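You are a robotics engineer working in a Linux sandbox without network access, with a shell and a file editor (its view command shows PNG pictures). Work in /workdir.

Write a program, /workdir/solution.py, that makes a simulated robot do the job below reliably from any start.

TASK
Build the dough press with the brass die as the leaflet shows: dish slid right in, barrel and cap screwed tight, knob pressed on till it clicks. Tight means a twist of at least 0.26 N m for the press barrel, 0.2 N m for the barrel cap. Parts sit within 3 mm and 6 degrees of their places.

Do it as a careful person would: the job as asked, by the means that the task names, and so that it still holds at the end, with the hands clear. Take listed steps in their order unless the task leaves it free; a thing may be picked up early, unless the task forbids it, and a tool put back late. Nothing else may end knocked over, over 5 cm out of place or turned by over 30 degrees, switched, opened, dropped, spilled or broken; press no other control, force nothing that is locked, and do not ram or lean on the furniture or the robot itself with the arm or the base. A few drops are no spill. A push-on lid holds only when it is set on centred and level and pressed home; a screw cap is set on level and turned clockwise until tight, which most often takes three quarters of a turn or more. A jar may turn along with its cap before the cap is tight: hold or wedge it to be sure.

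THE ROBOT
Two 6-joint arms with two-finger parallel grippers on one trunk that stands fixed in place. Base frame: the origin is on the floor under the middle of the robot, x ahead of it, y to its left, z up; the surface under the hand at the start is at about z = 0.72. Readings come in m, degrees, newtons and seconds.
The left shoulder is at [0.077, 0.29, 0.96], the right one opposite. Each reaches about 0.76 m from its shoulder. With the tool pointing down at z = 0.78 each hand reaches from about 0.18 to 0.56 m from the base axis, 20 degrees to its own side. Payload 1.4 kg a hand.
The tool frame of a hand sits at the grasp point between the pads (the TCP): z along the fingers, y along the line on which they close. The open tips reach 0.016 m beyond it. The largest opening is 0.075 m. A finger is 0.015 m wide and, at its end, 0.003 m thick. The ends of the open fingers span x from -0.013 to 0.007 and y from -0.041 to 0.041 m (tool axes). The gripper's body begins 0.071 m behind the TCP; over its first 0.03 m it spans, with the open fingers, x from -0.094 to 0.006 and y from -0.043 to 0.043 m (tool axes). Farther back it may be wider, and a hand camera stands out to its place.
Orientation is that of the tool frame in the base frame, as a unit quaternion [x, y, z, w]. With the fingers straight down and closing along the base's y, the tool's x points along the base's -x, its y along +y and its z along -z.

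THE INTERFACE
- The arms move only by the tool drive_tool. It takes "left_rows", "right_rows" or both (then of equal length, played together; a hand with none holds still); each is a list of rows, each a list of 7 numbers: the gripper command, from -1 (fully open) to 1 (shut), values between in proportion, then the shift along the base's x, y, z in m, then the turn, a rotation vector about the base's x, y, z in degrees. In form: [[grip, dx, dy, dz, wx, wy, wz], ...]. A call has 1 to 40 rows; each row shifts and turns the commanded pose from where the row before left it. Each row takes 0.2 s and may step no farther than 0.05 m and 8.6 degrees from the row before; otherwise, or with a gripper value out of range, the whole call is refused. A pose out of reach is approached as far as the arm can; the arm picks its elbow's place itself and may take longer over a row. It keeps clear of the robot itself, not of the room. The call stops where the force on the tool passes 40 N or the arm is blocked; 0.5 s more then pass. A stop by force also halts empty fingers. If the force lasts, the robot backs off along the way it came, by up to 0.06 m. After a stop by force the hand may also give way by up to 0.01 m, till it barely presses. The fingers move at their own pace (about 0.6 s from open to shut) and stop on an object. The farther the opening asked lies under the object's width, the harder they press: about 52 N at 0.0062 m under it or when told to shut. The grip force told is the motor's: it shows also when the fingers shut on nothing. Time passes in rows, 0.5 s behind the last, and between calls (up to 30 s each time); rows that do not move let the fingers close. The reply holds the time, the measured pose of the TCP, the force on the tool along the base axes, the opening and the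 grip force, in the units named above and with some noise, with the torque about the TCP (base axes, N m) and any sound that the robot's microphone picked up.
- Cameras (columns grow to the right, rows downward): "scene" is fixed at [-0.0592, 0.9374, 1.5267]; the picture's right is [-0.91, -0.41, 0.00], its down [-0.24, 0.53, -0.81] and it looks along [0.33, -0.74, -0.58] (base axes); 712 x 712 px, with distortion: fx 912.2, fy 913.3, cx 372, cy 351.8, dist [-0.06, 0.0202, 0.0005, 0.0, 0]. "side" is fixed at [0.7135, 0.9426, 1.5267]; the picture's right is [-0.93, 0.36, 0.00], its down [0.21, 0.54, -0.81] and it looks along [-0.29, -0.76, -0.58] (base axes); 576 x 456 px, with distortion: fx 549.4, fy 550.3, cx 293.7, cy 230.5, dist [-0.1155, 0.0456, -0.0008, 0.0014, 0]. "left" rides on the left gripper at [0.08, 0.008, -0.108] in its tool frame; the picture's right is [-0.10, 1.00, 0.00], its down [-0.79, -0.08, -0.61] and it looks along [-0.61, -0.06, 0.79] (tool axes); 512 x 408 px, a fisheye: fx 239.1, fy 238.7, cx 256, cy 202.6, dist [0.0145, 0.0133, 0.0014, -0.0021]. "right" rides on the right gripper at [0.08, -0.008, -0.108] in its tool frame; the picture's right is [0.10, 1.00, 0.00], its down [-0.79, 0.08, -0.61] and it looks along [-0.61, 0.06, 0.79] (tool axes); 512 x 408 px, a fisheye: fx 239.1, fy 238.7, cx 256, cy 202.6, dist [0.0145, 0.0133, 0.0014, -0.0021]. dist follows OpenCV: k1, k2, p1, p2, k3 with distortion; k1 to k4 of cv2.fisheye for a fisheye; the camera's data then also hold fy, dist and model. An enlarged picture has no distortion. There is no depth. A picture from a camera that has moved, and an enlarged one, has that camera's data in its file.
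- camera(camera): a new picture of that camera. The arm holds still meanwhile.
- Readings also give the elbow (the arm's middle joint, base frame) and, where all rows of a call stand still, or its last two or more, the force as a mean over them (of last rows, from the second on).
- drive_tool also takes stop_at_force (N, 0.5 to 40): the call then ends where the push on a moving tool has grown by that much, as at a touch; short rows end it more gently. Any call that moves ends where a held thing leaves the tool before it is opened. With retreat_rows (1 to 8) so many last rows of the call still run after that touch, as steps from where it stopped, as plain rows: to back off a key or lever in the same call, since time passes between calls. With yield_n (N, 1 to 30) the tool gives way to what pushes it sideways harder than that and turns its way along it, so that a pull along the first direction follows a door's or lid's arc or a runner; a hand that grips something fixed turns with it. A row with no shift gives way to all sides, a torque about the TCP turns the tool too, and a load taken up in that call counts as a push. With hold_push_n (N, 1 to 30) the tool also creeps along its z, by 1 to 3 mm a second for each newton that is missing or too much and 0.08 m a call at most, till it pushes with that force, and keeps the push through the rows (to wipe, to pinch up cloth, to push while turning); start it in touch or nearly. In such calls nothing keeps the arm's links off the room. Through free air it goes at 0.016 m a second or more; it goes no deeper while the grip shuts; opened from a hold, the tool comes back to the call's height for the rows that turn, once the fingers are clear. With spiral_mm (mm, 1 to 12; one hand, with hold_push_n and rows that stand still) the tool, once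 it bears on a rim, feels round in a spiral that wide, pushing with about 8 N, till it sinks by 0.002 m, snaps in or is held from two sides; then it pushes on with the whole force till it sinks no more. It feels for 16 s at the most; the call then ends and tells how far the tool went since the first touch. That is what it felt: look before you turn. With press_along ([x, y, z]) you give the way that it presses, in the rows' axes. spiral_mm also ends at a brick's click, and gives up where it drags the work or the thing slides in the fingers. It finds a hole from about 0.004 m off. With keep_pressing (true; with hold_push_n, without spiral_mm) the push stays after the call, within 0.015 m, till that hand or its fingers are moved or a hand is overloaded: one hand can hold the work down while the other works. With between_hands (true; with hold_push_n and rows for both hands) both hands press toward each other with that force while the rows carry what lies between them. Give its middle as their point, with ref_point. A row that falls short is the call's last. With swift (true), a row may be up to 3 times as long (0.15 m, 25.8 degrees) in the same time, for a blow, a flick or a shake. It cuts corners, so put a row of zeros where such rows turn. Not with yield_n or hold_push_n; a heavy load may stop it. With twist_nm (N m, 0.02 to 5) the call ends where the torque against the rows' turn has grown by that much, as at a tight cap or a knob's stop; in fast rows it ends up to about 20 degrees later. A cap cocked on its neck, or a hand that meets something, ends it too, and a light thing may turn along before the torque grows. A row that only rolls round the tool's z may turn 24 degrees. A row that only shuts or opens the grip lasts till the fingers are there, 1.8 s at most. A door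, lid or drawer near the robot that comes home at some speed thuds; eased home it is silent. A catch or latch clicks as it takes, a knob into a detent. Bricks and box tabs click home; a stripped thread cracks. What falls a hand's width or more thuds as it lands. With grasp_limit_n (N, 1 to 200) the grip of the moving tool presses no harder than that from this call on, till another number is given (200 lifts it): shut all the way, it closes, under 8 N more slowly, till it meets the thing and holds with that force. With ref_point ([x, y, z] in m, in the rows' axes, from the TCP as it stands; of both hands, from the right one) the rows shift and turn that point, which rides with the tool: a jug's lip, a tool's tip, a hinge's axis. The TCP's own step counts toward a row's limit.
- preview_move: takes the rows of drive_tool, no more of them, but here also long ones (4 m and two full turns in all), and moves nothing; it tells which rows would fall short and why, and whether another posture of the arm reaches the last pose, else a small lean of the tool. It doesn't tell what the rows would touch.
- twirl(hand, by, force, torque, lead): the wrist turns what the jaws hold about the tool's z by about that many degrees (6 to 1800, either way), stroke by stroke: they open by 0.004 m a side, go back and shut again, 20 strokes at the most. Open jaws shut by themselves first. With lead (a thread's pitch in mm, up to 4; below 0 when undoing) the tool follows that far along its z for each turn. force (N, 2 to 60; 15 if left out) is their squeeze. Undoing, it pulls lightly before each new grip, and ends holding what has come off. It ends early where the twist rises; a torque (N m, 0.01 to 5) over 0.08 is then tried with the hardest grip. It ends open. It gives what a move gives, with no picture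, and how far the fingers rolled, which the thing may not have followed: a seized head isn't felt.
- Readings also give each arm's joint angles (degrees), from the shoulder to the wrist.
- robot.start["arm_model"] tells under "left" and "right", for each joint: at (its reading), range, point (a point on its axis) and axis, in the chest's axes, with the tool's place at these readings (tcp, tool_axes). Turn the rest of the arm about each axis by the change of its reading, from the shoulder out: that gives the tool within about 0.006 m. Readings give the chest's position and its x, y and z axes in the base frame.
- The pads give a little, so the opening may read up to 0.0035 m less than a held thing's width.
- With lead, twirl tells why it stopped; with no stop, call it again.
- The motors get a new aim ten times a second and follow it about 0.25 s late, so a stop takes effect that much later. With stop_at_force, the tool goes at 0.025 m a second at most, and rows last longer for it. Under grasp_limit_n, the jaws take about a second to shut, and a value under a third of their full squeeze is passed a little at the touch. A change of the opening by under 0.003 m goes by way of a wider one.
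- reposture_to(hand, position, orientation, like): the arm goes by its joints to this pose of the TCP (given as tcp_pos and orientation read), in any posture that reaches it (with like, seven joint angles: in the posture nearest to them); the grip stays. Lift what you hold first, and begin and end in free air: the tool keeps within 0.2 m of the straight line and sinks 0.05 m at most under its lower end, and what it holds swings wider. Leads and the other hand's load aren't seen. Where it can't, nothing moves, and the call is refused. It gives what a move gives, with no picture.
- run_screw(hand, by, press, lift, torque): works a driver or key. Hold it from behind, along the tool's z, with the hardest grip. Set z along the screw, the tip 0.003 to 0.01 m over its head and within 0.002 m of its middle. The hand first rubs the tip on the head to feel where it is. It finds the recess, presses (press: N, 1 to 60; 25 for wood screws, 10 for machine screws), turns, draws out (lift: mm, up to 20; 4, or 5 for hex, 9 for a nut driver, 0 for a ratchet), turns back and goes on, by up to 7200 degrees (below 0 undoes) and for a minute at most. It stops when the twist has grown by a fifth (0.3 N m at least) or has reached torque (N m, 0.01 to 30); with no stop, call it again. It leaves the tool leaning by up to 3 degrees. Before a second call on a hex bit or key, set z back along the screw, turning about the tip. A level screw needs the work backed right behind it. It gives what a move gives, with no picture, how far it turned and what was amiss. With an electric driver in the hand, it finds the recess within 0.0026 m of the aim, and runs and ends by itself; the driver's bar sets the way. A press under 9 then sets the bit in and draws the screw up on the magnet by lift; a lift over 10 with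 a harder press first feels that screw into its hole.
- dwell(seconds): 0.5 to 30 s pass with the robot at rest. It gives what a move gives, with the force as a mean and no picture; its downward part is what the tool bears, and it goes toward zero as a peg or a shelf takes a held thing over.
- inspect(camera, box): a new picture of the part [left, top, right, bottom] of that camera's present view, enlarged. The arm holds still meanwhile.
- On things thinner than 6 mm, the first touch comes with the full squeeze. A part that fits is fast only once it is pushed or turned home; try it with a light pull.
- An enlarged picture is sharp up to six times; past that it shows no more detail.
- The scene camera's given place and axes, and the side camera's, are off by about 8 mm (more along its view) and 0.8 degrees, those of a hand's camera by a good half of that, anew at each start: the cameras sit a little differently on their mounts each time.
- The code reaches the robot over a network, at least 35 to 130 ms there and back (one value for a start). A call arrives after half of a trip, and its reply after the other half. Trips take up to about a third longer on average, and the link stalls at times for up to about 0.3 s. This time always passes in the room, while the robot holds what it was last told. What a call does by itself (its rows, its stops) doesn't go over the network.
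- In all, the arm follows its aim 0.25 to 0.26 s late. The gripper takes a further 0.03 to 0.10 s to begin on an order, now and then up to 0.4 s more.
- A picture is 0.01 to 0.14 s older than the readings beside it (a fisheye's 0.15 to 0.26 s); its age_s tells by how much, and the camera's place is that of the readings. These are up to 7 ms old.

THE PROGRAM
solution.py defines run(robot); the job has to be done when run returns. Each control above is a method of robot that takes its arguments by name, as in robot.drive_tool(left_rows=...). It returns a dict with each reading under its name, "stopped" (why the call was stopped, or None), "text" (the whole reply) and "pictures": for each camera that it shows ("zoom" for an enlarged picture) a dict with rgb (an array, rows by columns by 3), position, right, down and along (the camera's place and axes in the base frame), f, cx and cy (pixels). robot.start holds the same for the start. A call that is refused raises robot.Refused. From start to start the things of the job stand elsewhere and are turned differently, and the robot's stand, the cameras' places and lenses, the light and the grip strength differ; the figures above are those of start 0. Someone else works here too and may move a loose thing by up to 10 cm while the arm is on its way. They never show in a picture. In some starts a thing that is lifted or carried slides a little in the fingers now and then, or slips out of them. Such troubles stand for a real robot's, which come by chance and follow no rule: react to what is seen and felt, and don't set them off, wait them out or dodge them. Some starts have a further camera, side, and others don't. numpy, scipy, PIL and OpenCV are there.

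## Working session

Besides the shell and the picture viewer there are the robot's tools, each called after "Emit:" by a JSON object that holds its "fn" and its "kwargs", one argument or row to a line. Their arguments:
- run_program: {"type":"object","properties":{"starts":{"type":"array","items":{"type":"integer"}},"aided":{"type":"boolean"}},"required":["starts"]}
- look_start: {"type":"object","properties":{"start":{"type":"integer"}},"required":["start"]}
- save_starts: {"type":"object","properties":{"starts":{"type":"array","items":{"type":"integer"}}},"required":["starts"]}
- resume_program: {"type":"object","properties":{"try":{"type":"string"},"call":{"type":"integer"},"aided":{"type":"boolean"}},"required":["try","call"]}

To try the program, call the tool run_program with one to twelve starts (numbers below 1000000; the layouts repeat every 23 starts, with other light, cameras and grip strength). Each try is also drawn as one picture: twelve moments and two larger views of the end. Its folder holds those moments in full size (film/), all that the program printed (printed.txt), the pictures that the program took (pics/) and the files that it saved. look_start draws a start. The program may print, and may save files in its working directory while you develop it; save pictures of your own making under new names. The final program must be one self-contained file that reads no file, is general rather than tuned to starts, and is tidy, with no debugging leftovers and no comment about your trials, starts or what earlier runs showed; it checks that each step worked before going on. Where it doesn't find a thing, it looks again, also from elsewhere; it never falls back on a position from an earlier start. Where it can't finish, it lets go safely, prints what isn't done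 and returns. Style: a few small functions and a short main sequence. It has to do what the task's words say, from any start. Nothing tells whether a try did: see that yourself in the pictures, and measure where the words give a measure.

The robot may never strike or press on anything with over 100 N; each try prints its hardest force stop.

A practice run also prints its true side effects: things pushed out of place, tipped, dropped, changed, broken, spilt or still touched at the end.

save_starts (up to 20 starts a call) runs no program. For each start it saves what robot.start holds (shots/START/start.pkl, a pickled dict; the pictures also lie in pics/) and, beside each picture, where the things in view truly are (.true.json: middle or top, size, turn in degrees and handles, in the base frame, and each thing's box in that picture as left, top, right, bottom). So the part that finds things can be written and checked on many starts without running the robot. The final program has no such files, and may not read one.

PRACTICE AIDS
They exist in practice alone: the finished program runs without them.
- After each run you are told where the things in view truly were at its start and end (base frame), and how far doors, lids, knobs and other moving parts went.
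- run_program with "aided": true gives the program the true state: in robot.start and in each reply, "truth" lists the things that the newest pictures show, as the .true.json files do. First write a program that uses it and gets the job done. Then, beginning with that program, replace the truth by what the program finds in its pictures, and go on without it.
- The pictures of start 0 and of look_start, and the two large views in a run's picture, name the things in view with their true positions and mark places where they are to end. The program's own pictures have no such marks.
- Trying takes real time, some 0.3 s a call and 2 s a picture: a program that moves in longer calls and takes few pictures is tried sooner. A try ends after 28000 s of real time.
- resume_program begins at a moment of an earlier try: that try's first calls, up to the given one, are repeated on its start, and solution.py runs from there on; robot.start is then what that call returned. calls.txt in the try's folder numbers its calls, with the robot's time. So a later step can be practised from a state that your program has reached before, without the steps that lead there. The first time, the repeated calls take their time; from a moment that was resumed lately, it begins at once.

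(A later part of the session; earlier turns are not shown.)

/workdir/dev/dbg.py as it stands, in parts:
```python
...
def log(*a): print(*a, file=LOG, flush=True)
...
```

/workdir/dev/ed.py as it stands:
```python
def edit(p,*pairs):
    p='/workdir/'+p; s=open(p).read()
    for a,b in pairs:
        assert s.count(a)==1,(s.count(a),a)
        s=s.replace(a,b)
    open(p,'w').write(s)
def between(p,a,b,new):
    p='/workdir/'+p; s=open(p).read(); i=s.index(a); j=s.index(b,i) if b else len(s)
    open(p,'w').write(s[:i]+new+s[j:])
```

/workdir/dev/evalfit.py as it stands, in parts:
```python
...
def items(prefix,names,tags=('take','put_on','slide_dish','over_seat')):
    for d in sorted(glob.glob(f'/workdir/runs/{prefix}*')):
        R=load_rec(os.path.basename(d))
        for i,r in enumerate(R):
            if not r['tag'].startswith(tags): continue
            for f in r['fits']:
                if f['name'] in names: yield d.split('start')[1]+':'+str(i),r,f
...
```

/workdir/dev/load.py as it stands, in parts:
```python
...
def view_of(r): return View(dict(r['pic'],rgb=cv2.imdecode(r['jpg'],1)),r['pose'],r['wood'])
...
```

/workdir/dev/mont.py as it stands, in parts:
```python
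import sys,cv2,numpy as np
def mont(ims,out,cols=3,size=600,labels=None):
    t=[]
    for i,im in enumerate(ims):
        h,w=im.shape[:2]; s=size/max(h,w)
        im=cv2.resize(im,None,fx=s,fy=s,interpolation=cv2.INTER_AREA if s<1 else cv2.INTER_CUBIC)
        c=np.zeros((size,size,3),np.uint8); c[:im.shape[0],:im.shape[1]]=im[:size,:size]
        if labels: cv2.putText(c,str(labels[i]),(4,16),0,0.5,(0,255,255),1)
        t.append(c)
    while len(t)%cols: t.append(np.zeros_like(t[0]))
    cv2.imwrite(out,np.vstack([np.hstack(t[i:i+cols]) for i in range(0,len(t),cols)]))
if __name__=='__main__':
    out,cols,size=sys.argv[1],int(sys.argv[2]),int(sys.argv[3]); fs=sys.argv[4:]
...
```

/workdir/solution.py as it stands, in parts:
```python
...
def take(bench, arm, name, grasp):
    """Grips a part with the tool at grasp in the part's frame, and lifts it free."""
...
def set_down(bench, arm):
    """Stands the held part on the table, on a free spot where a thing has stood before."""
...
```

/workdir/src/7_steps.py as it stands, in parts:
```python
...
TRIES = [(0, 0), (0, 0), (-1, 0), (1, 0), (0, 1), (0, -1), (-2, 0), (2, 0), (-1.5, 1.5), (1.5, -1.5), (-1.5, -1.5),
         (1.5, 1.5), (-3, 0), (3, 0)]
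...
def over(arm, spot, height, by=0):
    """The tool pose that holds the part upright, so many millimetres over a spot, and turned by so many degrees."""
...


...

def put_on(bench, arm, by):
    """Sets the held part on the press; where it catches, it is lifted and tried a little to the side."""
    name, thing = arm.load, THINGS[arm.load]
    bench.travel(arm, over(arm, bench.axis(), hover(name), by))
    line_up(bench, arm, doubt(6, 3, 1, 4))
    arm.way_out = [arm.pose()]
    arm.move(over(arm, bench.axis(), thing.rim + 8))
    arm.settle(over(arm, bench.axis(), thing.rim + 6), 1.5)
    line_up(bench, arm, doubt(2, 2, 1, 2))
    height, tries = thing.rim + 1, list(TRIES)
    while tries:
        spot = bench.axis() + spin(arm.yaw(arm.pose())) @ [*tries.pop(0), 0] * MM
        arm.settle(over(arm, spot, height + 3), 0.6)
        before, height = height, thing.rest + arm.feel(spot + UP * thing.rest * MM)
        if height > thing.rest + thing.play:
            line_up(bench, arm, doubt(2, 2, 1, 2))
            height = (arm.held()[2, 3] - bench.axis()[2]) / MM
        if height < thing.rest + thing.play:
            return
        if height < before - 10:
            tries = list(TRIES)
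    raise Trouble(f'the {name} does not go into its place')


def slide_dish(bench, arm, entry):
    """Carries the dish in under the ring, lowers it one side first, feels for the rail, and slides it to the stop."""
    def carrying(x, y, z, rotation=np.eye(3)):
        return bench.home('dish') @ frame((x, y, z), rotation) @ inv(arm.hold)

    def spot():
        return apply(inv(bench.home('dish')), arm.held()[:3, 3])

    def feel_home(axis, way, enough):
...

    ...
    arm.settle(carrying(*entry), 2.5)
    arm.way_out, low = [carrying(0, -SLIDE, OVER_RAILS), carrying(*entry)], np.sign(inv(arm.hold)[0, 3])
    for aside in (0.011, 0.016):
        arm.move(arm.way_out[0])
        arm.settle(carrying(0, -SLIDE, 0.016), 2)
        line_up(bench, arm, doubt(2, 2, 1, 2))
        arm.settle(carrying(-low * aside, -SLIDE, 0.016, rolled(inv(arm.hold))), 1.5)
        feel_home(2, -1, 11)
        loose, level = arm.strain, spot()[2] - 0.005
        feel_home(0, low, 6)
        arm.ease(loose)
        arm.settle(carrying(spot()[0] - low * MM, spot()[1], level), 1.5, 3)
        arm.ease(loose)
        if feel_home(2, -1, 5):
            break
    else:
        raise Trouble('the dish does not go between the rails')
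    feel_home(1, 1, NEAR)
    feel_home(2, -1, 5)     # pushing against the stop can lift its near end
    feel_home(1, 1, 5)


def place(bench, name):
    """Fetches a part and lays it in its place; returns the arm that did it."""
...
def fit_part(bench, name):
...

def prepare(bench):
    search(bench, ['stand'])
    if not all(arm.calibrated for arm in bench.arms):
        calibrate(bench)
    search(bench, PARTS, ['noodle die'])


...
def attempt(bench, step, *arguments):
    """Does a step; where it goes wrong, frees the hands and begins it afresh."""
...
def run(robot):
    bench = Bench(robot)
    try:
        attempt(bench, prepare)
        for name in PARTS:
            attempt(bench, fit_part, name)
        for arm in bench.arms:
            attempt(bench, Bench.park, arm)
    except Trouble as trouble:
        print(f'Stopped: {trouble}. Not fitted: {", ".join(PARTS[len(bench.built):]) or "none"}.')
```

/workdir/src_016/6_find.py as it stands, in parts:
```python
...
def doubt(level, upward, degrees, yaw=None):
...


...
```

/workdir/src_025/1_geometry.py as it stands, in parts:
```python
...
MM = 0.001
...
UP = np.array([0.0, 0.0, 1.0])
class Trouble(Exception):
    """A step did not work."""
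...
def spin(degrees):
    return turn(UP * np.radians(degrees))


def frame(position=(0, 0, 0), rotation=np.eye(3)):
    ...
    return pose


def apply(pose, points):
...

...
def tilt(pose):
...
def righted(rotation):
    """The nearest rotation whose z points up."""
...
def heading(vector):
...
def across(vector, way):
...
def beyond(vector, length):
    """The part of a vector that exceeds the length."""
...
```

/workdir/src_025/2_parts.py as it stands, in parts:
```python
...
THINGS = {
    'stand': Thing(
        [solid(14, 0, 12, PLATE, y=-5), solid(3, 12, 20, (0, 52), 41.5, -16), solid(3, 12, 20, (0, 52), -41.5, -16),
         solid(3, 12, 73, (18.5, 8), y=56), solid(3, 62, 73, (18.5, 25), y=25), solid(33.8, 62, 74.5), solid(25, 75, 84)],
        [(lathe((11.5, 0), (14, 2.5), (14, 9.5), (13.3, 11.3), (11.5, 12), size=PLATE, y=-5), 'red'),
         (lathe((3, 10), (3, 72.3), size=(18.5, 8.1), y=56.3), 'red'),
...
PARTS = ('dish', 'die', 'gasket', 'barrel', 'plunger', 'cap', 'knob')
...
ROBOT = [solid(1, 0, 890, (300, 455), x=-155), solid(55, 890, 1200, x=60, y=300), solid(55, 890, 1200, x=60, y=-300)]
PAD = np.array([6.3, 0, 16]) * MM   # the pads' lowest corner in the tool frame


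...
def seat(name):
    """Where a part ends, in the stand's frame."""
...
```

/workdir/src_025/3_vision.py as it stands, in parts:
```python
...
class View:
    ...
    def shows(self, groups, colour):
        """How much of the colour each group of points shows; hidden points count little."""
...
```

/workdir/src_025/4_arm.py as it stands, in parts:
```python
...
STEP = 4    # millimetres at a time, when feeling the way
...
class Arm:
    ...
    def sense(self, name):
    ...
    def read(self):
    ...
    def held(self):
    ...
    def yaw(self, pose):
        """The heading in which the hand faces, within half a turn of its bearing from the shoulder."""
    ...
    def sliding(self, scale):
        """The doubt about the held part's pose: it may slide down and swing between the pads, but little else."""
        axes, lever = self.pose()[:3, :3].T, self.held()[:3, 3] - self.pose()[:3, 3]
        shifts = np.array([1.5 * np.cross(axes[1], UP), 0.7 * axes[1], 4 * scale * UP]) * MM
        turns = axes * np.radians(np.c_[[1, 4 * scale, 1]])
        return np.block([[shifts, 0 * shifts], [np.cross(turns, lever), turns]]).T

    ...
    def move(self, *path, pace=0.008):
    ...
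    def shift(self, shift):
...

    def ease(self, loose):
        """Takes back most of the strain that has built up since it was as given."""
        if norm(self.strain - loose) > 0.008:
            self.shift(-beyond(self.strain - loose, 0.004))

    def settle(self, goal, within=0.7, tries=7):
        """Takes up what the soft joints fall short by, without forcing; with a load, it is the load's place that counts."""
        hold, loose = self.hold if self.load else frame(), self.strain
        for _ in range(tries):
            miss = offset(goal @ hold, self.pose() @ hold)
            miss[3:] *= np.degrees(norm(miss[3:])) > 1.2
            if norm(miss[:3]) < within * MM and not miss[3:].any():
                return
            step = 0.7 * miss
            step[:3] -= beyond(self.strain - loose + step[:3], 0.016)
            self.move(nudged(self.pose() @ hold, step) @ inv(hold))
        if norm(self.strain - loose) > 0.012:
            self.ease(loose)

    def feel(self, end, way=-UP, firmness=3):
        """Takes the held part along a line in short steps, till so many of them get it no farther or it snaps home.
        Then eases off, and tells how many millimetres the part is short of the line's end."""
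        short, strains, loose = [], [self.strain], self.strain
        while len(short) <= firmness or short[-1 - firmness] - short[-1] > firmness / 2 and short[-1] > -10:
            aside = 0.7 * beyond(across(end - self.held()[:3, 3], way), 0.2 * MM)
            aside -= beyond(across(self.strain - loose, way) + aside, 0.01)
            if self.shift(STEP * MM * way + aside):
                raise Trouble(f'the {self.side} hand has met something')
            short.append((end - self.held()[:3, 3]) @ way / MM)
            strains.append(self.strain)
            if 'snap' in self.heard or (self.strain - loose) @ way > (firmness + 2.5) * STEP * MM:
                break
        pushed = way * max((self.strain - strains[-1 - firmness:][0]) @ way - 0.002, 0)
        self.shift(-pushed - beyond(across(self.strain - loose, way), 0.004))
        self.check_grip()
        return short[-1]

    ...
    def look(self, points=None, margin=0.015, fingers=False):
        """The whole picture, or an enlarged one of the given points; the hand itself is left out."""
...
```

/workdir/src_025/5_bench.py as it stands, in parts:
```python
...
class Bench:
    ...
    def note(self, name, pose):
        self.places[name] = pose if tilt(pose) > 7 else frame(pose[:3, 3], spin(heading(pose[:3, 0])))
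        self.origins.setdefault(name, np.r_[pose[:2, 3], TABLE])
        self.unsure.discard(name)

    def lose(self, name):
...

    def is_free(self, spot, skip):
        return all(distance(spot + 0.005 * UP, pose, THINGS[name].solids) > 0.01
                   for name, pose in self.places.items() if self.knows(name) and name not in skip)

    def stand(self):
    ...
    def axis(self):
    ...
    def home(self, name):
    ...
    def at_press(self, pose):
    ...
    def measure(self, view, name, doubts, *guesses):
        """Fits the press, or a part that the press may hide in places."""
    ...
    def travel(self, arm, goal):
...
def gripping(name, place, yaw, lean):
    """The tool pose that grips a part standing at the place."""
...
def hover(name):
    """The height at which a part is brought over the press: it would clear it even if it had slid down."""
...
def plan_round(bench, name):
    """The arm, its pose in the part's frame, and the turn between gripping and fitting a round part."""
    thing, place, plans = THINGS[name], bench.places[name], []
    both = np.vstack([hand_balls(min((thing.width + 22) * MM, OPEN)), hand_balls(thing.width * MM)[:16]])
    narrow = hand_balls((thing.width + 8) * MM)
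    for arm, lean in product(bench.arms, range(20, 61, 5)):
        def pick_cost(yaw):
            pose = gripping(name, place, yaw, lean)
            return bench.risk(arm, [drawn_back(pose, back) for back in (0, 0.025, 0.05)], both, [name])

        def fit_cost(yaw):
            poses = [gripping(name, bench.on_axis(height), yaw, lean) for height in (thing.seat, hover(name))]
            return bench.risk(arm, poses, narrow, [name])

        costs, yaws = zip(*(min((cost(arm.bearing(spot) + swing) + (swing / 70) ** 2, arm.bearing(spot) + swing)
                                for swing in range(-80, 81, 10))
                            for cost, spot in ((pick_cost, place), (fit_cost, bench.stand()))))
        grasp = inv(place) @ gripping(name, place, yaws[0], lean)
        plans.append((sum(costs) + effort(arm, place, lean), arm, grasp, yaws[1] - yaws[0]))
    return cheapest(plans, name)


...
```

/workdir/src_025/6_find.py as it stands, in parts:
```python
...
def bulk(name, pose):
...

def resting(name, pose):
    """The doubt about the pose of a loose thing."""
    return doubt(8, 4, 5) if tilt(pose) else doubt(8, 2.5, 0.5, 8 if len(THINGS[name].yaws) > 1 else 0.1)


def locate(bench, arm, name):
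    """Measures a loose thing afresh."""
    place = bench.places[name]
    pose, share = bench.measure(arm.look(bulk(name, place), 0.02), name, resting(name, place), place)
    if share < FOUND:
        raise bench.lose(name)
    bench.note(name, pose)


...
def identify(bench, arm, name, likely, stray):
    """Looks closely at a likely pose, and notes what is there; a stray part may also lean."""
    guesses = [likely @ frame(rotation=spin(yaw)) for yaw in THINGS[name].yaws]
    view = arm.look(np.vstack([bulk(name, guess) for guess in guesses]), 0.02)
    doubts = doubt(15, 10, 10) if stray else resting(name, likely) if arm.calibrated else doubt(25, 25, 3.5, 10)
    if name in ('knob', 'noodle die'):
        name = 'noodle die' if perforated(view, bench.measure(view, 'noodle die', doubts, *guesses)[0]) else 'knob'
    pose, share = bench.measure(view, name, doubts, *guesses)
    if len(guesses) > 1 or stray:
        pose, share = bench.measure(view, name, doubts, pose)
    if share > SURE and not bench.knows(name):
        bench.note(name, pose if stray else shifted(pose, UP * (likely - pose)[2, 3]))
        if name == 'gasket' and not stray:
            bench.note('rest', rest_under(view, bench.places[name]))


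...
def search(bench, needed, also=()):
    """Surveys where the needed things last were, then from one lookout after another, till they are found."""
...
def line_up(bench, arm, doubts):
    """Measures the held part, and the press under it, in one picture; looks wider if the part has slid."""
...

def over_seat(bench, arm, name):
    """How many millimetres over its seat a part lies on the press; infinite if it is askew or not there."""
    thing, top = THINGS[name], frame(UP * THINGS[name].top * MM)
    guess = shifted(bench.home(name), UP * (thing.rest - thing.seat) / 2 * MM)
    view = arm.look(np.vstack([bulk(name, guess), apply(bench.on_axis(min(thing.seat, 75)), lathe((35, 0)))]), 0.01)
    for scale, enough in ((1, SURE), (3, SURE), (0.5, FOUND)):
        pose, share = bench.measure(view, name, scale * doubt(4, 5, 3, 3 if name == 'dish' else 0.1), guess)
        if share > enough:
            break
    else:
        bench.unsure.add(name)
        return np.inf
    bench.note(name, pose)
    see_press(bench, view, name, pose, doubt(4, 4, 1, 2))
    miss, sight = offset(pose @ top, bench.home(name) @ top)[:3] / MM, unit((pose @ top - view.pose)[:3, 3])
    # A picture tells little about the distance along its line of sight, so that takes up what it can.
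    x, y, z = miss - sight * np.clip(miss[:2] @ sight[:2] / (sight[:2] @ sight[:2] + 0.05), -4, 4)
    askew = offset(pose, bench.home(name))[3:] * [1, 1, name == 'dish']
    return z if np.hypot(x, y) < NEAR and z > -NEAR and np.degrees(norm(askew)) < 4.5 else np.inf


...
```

View /tmp/a.png

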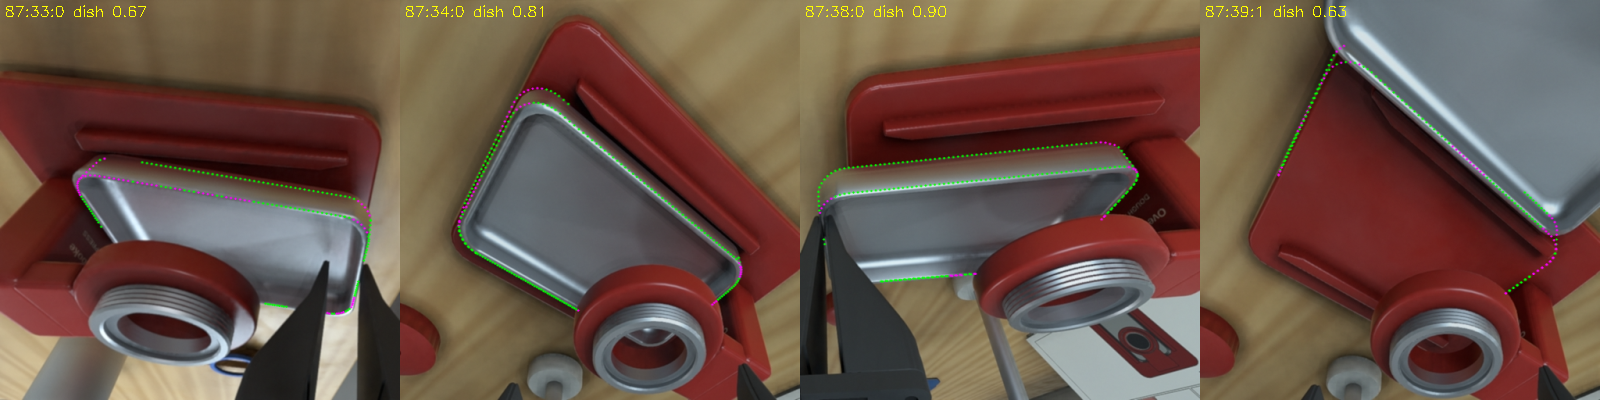

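```bash
cd /workdir && cat > dev/feelf.py <<'E'
import sys,re,glob,collections,numpy as np
np.set_printoptions(precision=0,suppress=True,linewidth=200)
S=collections.defaultdict(list)
for pre in sys.argv[1:]:
  for f in sorted(glob.glob(f'/workdir/runs/{pre}_start*/log.txt')):
    k=f.split('/')[-2]; tag=None; F=[]; n=0; last=None
    for l in open(f):
        if l.startswith('== '): tag=l.split()[1]; n=0
        m=re.search(r'^#\d+ .* F \[(.*?)\]',l)
        if m: last=np.array(eval(m[1]))
        if l.startswith('   height'): F.append(last)
        if 'LOWERED' in l:
            S[tag+(str(min(n,7)) if tag=='slide_dish' else '')].append((k,F[0],F[-2],F[-1],len(F))); F=[]; n+=1
for t,v in sorted(S.items()):
    pk=np.array([x[2] for x in v]); af=np.array([x[3] for x in v]); st=np.array([x[1] for x in v])
    q=lambda a:np.percentile(a,[0,10,50,90,100])
    print(t,len(v),'first z',q(st[:,2]),'peak z',q(pk[:,2]),'xy',q(np.hypot(*pk[:,:2].T))[2:],'after z',q(af[:,2]),'xy',q(np.hypot(*af[:,:2].T))[2:])
E
python3 dev/feelf.py 024 025; for s in 87 90; do python3 dev/sq.py 025_start$s "plan_dish>pic" 100 -v | grep -B12 -m1 "== over_seat" | cut -c1-170 | sed 's/ T \[[^]]*\]//; s/ gap / g/'; done
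```

```text
put_on 91 first z [-2. -1. -0.  1.  4.] peak z [-1.  2.  6.  9. 11.] xy [1. 3. 7.] after z [-2. -1.  1.  3.  5.] xy [2. 4. 5.]
set_down 2 first z [0. 0. 1. 2. 3.] peak z [5. 5. 7. 9. 9.] xy [3. 4. 4.] after z [2. 2. 3. 4. 4.] xy [2. 2. 2.]
slide_dish0 22 first z [-2. -2. -1. -0. 18.] peak z [ 1.  2.  5.  9. 26.] xy [ 2.  4. 10.] after z [-1. -1.  1.  3. 13.] xy [2. 3. 5.]
slide_dish1 22 first z [-1. -0.  1.  4. 16.] peak z [-1. -1.  3.  5. 11.] xy [4. 7. 7.] after z [-2. -2.  2.  6. 13.] xy [2. 4. 6.]
slide_dish2 22 first z [-0.  1.  4.  6. 14.] peak z [ 1.  5.  8. 13. 22.] xy [ 3.  5. 10.] after z [ 0.  1.  4.  7. 12.] xy [2. 5. 6.]
slide_dish3 22 first z [ 0.  2.  5.  8. 12.] peak z [ 0.  1.  5. 11. 22.] xy [6. 8. 9.] after z [-1.  0.  6. 10. 15.] xy [2. 5. 6.]
slide_dish4 18 first z [ 0.  1.  7. 10. 16.] peak z [-1.  1.  9. 15. 15.] xy [6. 8. 9.] after z [-1.  0.  8. 11. 15.] xy [3. 5. 6.]
slide_dish5 13 first z [ 2.  4.  8. 11. 14.] peak z [ 2.  6.  9. 13. 25.] xy [ 9.  9. 10.] after z [ 2.  4.  9. 12. 16.] xy [4. 5. 6.]
slide_dish6 4 first z [ 2.  4. 11. 15. 16.] peak z [ 2.  4. 13. 17. 18.] xy [ 8.  9. 10.] after z [ 3.  5. 12. 16. 16.] xy [5. 7. 7.]
slide_dish7 1 first z [14. 14. 14. 14. 14.] peak z [14. 14. 14. 14. 14.] xy [9. 9. 9.] after z [15. 15. 15. 15. 15.] xy [6. 6. 6.]
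#127 r n3 p [264,73,763] F [-4.3,-3.9,15.5] g2.1 54.1 h-6.8[-0.1 -0.1 0] s [19 7 -23]
#128 r n3 p [264,73,763] F [-4.4,-5.1,16.8] g2.1 54.2 h-7.0[0.1 -0.1 0] s [19 7 -27]
#129 r n3 p [264,73,763] F [-5.5,-4.7,18.2] g2.1 53.9 h-7.3[0 -0.1 0] s [19 7 -31]
#130 r n4 p [264,73,763] F [-5.1,-3.1,13.7] g2.1 53.6 h-6.7[0.2 0 0] s [19 7 -22]; L-7.3
#131 r n3 p [265,73,763] F [-6.7,-4.3,13.5] g2.1 54.1 h-0.9[0 -0.3 0.6] s [23 8 -22]
#132 r n3 p [265,73,763] F [-7.7,-5.1,13.0] g2.2 53.8 h-0.6[0.1 -0.5 -0.4] s [26 9 -23]
#133 r n3 p [265,73,763] F [-8.5,-5.2,14.4] g2.2 54.2 h-0.7[0 -0.3 -1] s [30 9 -22]
#134 r n3 p [266,73,763] F [-8.2,-4.4,13.8] g2.4 53.8 h-0.4[0.1 -0.5 -1.7] s [34 10 -22]
#135 r n4 p [265,73,763] F [-5.1,-2.8,14.7] g2.4 53.6 h-0.3[0 -0.2 -0.8] s [25 9 -22]; L-0.4 |sta [344,70,762] y-83 t0 |dis [330,69,741] y97 t0
#136 r n2 p [270,75,758] F [-3.7,-3.3,7.7] g16.6 1.2
MOVED dish [0.33, 0.06, 0.74] 97.0 @ 136 -> [0.33, 0.06, 0.75] 98.0 tilt 10 @ 137
#137 r n9 p [272,71,781] F [-1.7,-0.6,-0.8] g16.5 1.0
== over_seat dish
#109 r n3 p [397,34,761] F [-3.7,-3.9,9.0] g2.0 59.1 h-0.8[0 0.2 0] s [16 7 -15]
#110 r n3 p [398,34,760] F [-4.8,-2.5,10.3] g2.5 58.8 h-1.5[0.2 0 0] s [16 7 -19]
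#111 r n3 p [398,34,760] F [-3.7,-3.3,12.8] g2.5 59.4 h-1.6[0.2 0 0] s [16 7 -22]
#112 r n4 p [398,34,760] F [-2.9,-1.3,9.5] g2.5 58.8 h-1.1[0.3 -0.1 0] s [16 7 -14]; L-1.6
#113 r n3 p [398,34,760] F [-7.1,-4.7,9.1] g2.5 59.1 h-1.1[0 -0.1 0.2] s [19 8 -14]
#114 r n3 p [398,34,760] F [-6.9,-5.0,8.3] g2.5 58.8 h-0.9[0 0 -0.3] s [23 8 -14]
#115 r n3 p [399,34,760] F [-8.0,-3.7,8.6] g2.3 58.9 h-0.9[0 -0.2 -1.1] s [27 8 -14]
#116 r n3 p [399,34,761] F [-8.7,-4.5,8.6] g2.3 59.2 h-1.0[0 -0.1 -1.5] s [31 8 -14]
#117 r n4 p [399,34,761] F [-3.9,-3.1,9.0] g2.3 59.5 h-0.9[0 0.2 -1.1] s [22 8 -14]; L-1.0 |sta [472,22,762] y-90 t0 |dis [459,23,741] y90 t1
#118 r n2 p [405,37,756] F [-4.2,-1.1,3.9] g16.5 1.7
MOVED dish [0.45, 0.02, 0.74] 89.0 @ 118 -> [0.45, 0.02, 0.75] 90.0 tilt 9 @ 119
#119 r n9 p [406,33,786] F [-1.2,0.4,-0.5] g16.5 0.6
== over_seat dish
```

```bash
cd /workdir && cat > dev/loose.py <<'E'
exec(open('/workdir/dev/load.py').read())
out={}
for d in sorted(glob.glob('/workdir/runs/02[235]_start*/rec.pkl')):
    R=pickle.load(open(d,'rb')); prev=None
    for i,r in enumerate(R):
        if r['tag']=='put_on' and R[i-1]['tag']!='put_on' and r['fits'][0]['name'] in('gasket','barrel'):
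            f=r['fits'][0]; stand=f['screens'][0][0]; v=view_of(r)
            for n in ('die','gasket')[:1+(f['name']=='barrel')]:
                pts,c=THINGS[n].patches[0]
                out.setdefault((f['name'],n),[]).append((round(float(v.shows(apply(stand@frame(seat(n)),pts),c)),2),d.split('/')[-2],i))
for k,v in out.items(): v.sort(); print(k,len(v),v[:6],'median',v[len(v)//2][0])
E
python3 dev/loose.py
```

```text
('gasket', 'die') 34 [(0.0, '025_start83', 74), (0.0, '025_start83', 88), (0.47, '023_start53', 43), (0.57, '023_start57', 43), (0.58, '025_start109', 48), (0.59, '022_start25', 45)] median 0.68
('barrel', 'die') 32 [(0.0, '025_start83', 93), (0.75, '022_start38', 47), (0.93, '025_start109', 53), (0.96, '022_start33', 43), (0.97, '022_start31', 50), (0.98, '022_start39', 51)] median 1.0
('barrel', 'gasket') 32 [(0.42, '022_start30', 49), (0.49, '023_start58', 46), (0.62, '023_start50', 48), (0.64, '025_start116', 48), (0.68, '022_start38', 47), (0.69, '022_start26', 51)] median 0.7
```

```bash
cd /workdir && cat > /tmp/e.py <<'E'
exec(open('/workdir/dev/ed.py').read())
edit('src/4_arm.py',
("""        axes, lever = self.pose()[:3, :3].T, self.held()[:3, 3] - self.pose()[:3, 3]
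""","""        axes, lever = self.pose()[:3, :3].T, self.held()[:3, 3] - apply(self.pose(), PINCH)
"""),
('''    def ease(self, loose):
        """Takes back most of the strain that has built up since it was as given."""
        if norm(self.strain - loose) > 0.008:
            self.shift(-beyond(self.strain - loose, 0.004))
''','''    def ease(self):
        """Gives way till the hand barely presses on anything."""
        for _ in range(5):
            if norm(self.sense('contact_force')) > 5:
                self.shift(0.9 * MM * beyond(self.sense('contact_force'), 1))
'''),
("""        if norm(self.strain - loose) > 0.012:
            self.ease(loose)
""","""        if norm(self.strain - loose) > 0.012:
            self.ease()
"""),
("""            if 'snap' in self.heard or (self.strain - loose) @ way > (firmness + 2.5) * STEP * MM:
                break
""","""            strained = (self.strain - loose) @ way > (firmness + 2.5) * STEP * MM
            if strained or -self.sense('contact_force') @ way > 5 * firmness or 'snap' in self.heard:
                break
"""),
("""        self.shift(-pushed - beyond(across(self.strain - loose, way), 0.004))
""","""        self.shift(-pushed - beyond(across(self.strain - loose, way), 0.004))
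        self.ease()
"""))
edit('src/2_parts.py',
("""PAD = np.array([6.3, 0, 16]) * MM   # the pads' lowest corner in the tool frame
""","""PAD = np.array([6.3, 0, 16]) * MM   # the pads' lowest corner in the tool frame,
PINCH = np.array([0, 0, 13]) * MM   # and where they bear on a part
"""))
edit('src/5_bench.py',
("""        self.places[name] = pose if tilt(pose) > 7 else frame(pose[:3, 3], spin(heading(pose[:3, 0])))
""","""        upright = name == 'stand' or tilt(pose) < 4
        self.places[name] = frame(pose[:3, 3], spin(heading(pose[:3, 0]))) if upright else pose
"""),
("""    def is_free(self, spot, skip):
""",'''    def undo(self, name):
        """Counts a part that has come off the press, and those after it, as still to be fitted."""
        while name in self.built:
            self.note(self.built[-1], self.home(self.built.pop()))
        return self.lose(name)

    def is_free(self, spot, skip):
'''),
("""    thing, place, plans = THINGS[name], bench.places[name], []
    both =""","""    thing, place, plans = THINGS[name], bench.places[name], []
    upright = frame(place[:3, 3], righted(place[:3, :3]))
    both ="""),
("""            pose = gripping(name, place, yaw, lean)
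            return""","""            pose = place @ inv(upright) @ gripping(name, upright, yaw, lean)
            return"""),
("""        grasp = inv(place) @ gripping(name, place, yaws[0], lean)
""","""        grasp = inv(upright) @ gripping(name, upright, yaws[0], lean)
"""))
edit('src/6_find.py',
("""    pose, share = bench.measure(arm.look(bulk(name, place), 0.02), name, resting(name, place), place)
""","""    doubts = doubt(8, 4, 5) if tilt(place) or bench.at_press(place) else resting(name)
    pose, share = bench.measure(arm.look(bulk(name, place), 0.02), name, doubts, place)
"""),
('''def resting(name, pose):
    """The doubt about the pose of a loose thing."""
    return doubt(8, 4, 5) if tilt(pose) else doubt(8, 2.5, 0.5, 8 if len(THINGS[name].yaws) > 1 else 0.1)
''','''def resting(name):
    """The doubt about the pose of a thing that stands on the table."""
    return doubt(8, 2.5, 0.5, 8 if len(THINGS[name].yaws) > 1 else 0.1)
'''),
("resting(name, likely) if arm.calibrated","resting(name) if arm.calibrated"),
('''def over_seat(bench, arm, name):
''','''def check_loose(bench, arm):
    """Makes sure that die and gasket are still on the press, for as long as no barrel holds them there."""
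    for name in () if 'barrel' in bench.built else bench.built[1:]:
        points, colour = THINGS[name].patches[0]
        points = apply(bench.home(name), points)
        if arm.look(points).shows(points, colour) < 0.15:
            raise bench.undo(name)


def over_seat(bench, arm, name):
'''))
between('src/7_steps.py','def put_on(','def slide_dish(','''def put_on(bench, arm, by):
    """Sets the held part on the press; where it catches, it is lifted and tried a little to the side."""
    name, thing, gripped = arm.load, THINGS[arm.load], arm.hold
    bench.travel(arm, over(arm, bench.axis(), hover(name), by))
    line_up(bench, arm, doubt(6, 3, 1, 4))
    check_loose(bench, arm)
    arm.way_out = [arm.pose()]
    arm.move(over(arm, bench.axis(), thing.rim + 8))
    arm.settle(over(arm, bench.axis(), thing.rim + 6), 1.5)
    line_up(bench, arm, doubt(2, 2, 1, 2))
    height, tries = thing.rim + 1, list(TRIES)
    while tries and tilt(inv(gripped) @ arm.hold) < 20:
        spot = bench.axis() + spin(arm.yaw(arm.pose())) @ [*tries.pop(0), 0] * MM
        arm.settle(over(arm, spot, height + 3), 0.6)
        before, height = height, thing.rest + arm.feel(spot + UP * thing.rest * MM)
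        if height < thing.rest + thing.play:
            return
        if height < before - 10:
            tries = list(TRIES)
        arm.shift(UP * 0.016)
        line_up(bench, arm, doubt(2, 2, 1, 2))
    raise Trouble(f'the {name} does not go into its place')


''')
edit('src/7_steps.py',
("""        loose, level = arm.strain, spot()[2] - 0.005
        feel_home(0, low, 6)
        arm.ease(loose)
        arm.settle(carrying(spot()[0] - low * MM, spot()[1], level), 1.5, 3)
        arm.ease(loose)
""","""        level = spot()[2] - 0.005
        feel_home(0, low, 6)
        arm.settle(carrying(spot()[0] - low * MM, spot()[1], level), 1.5, 3)
        arm.ease()
"""),
('''def prepare(bench):
''','''def build_up_to(bench, last):
    """Fits a part, after any earlier one that has come off again."""
    while last not in bench.built:
        fit_part(bench, PARTS[len(bench.built)])


def prepare(bench):
'''),
("attempt(bench, fit_part, name)","attempt(bench, build_up_to, name)"))
E
python3 /tmp/e.py; cat dev/ed.py; sed -n '/^def put_on/,/^def place/p' src/7_steps.py | head -30; cat dev/full.py; grep -n "resting\|ease(" src/*.py dev/*.py
```

```text
def edit(p,*pairs):
    p='/workdir/'+p; s=open(p).read()
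    for a,b in pairs:
        assert s.count(a)==1,(s.count(a),a)
        s=s.replace(a,b)
    open(p,'w').write(s)
def between(p,a,b,new):
    p='/workdir/'+p; s=open(p).read(); i=s.index(a); j=s.index(b,i) if b else len(s)
    open(p,'w').write(s[:i]+new+s[j:])
def put_on(bench, arm, by):
    """Sets the held part on the press; where it catches, it is lifted and tried a little to the side."""
    name, thing, gripped = arm.load, THINGS[arm.load], arm.hold
    bench.travel(arm, over(arm, bench.axis(), hover(name), by))
    line_up(bench, arm, doubt(6, 3, 1, 4))
    check_loose(bench, arm)
    arm.way_out = [arm.pose()]
    arm.move(over(arm, bench.axis(), thing.rim + 8))
    arm.settle(over(arm, bench.axis(), thing.rim + 6), 1.5)
    line_up(bench, arm, doubt(2, 2, 1, 2))
    height, tries = thing.rim + 1, list(TRIES)
    while tries and tilt(inv(gripped) @ arm.hold) < 20:
        spot = bench.axis() + spin(arm.yaw(arm.pose())) @ [*tries.pop(0), 0] * MM
        arm.settle(over(arm, spot, height + 3), 0.6)
        before, height = height, thing.rest + arm.feel(spot + UP * thing.rest * MM)
        if height < thing.rest + thing.play:
            return
        if height < before - 10:
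            tries = list(TRIES)
        arm.shift(UP * 0.016)
        line_up(bench, arm, doubt(2, 2, 1, 2))
    raise Trouble(f'the {name} does not go into its place')


def slide_dish(bench, arm, entry):
    """Carries the dish in under the ring, lowers it one side first, feels for the rail, and slides it to the stop."""
    def carrying(x, y, z, rotation=np.eye(3)):
        return bench.home('dish') @ frame((x, y, z), rotation) @ inv(arm.hold)

    def spot():
@guarded
def run(robot): _run(robot)
src/4_arm.py:132:    def ease(self):
src/4_arm.py:150:            self.ease()
src/4_arm.py:168:        self.ease()
src/6_find.py:31:def resting(name):
src/6_find.py:39:    doubts = doubt(8, 4, 5) if tilt(place) or bench.at_press(place) else resting(name)
src/6_find.py:67:    doubts = doubt(15, 10, 10) if stray else resting(name) if arm.calibrated else doubt(25, 25, 3.5, 10)
src/7_steps.py:94:        arm.ease()
```

```bash
cd /workdir && cat > /tmp/e.py <<'E'
exec(open('/workdir/dev/ed.py').read())
edit('src/5_bench.py',
("""            self.note(self.built[-1], self.home(self.built.pop()))
""","""            last = self.built.pop()
            self.note(last, self.home(last))
"""))
E
python3 /tmp/e.py
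cat > dev/miss.py <<'E'
# aims the first try of die and gasket beside the mark; sometimes takes the die off again behind the bench's back
_put=put_on; _TR=list(TRIES); RNG=np.random.default_rng(int(time.time()*1e3)%100000); DONE=set()
def put_on(bench,arm,by):
    a=RNG.uniform(0,6.28); r=RNG.uniform(2.0,3.2)
    TRIES[:]=([(r*np.cos(a),r*np.sin(a))] if arm.load not in DONE else [])+_TR; DONE.add(arm.load); log('AIM',np.round(TRIES[0],1))
    _put(bench,arm,by)
@guarded
def run(robot):
    bench=Bench(robot)
    attempt(bench,prepare)
    for name in ('dish','die'): attempt(bench,build_up_to,name)
    if RNG.uniform()<0.4:
        log('== STEAL'); bench.built.pop(); bench.note('die',bench.home('die')); arm,grasp,plan=plan_round(bench,'die'); take(bench,arm,'die',grasp); set_down(bench,arm); del bench.places['die']; bench.built.append('die')
    attempt(bench,build_up_to,'gasket')
    for arm in bench.arms: attempt(bench,Bench.park,arm)
E
./build.sh dev/miss.py && python3 -c "import ast;ast.parse(open('solution.py').read())"
```

```text
1577 solution.py
```

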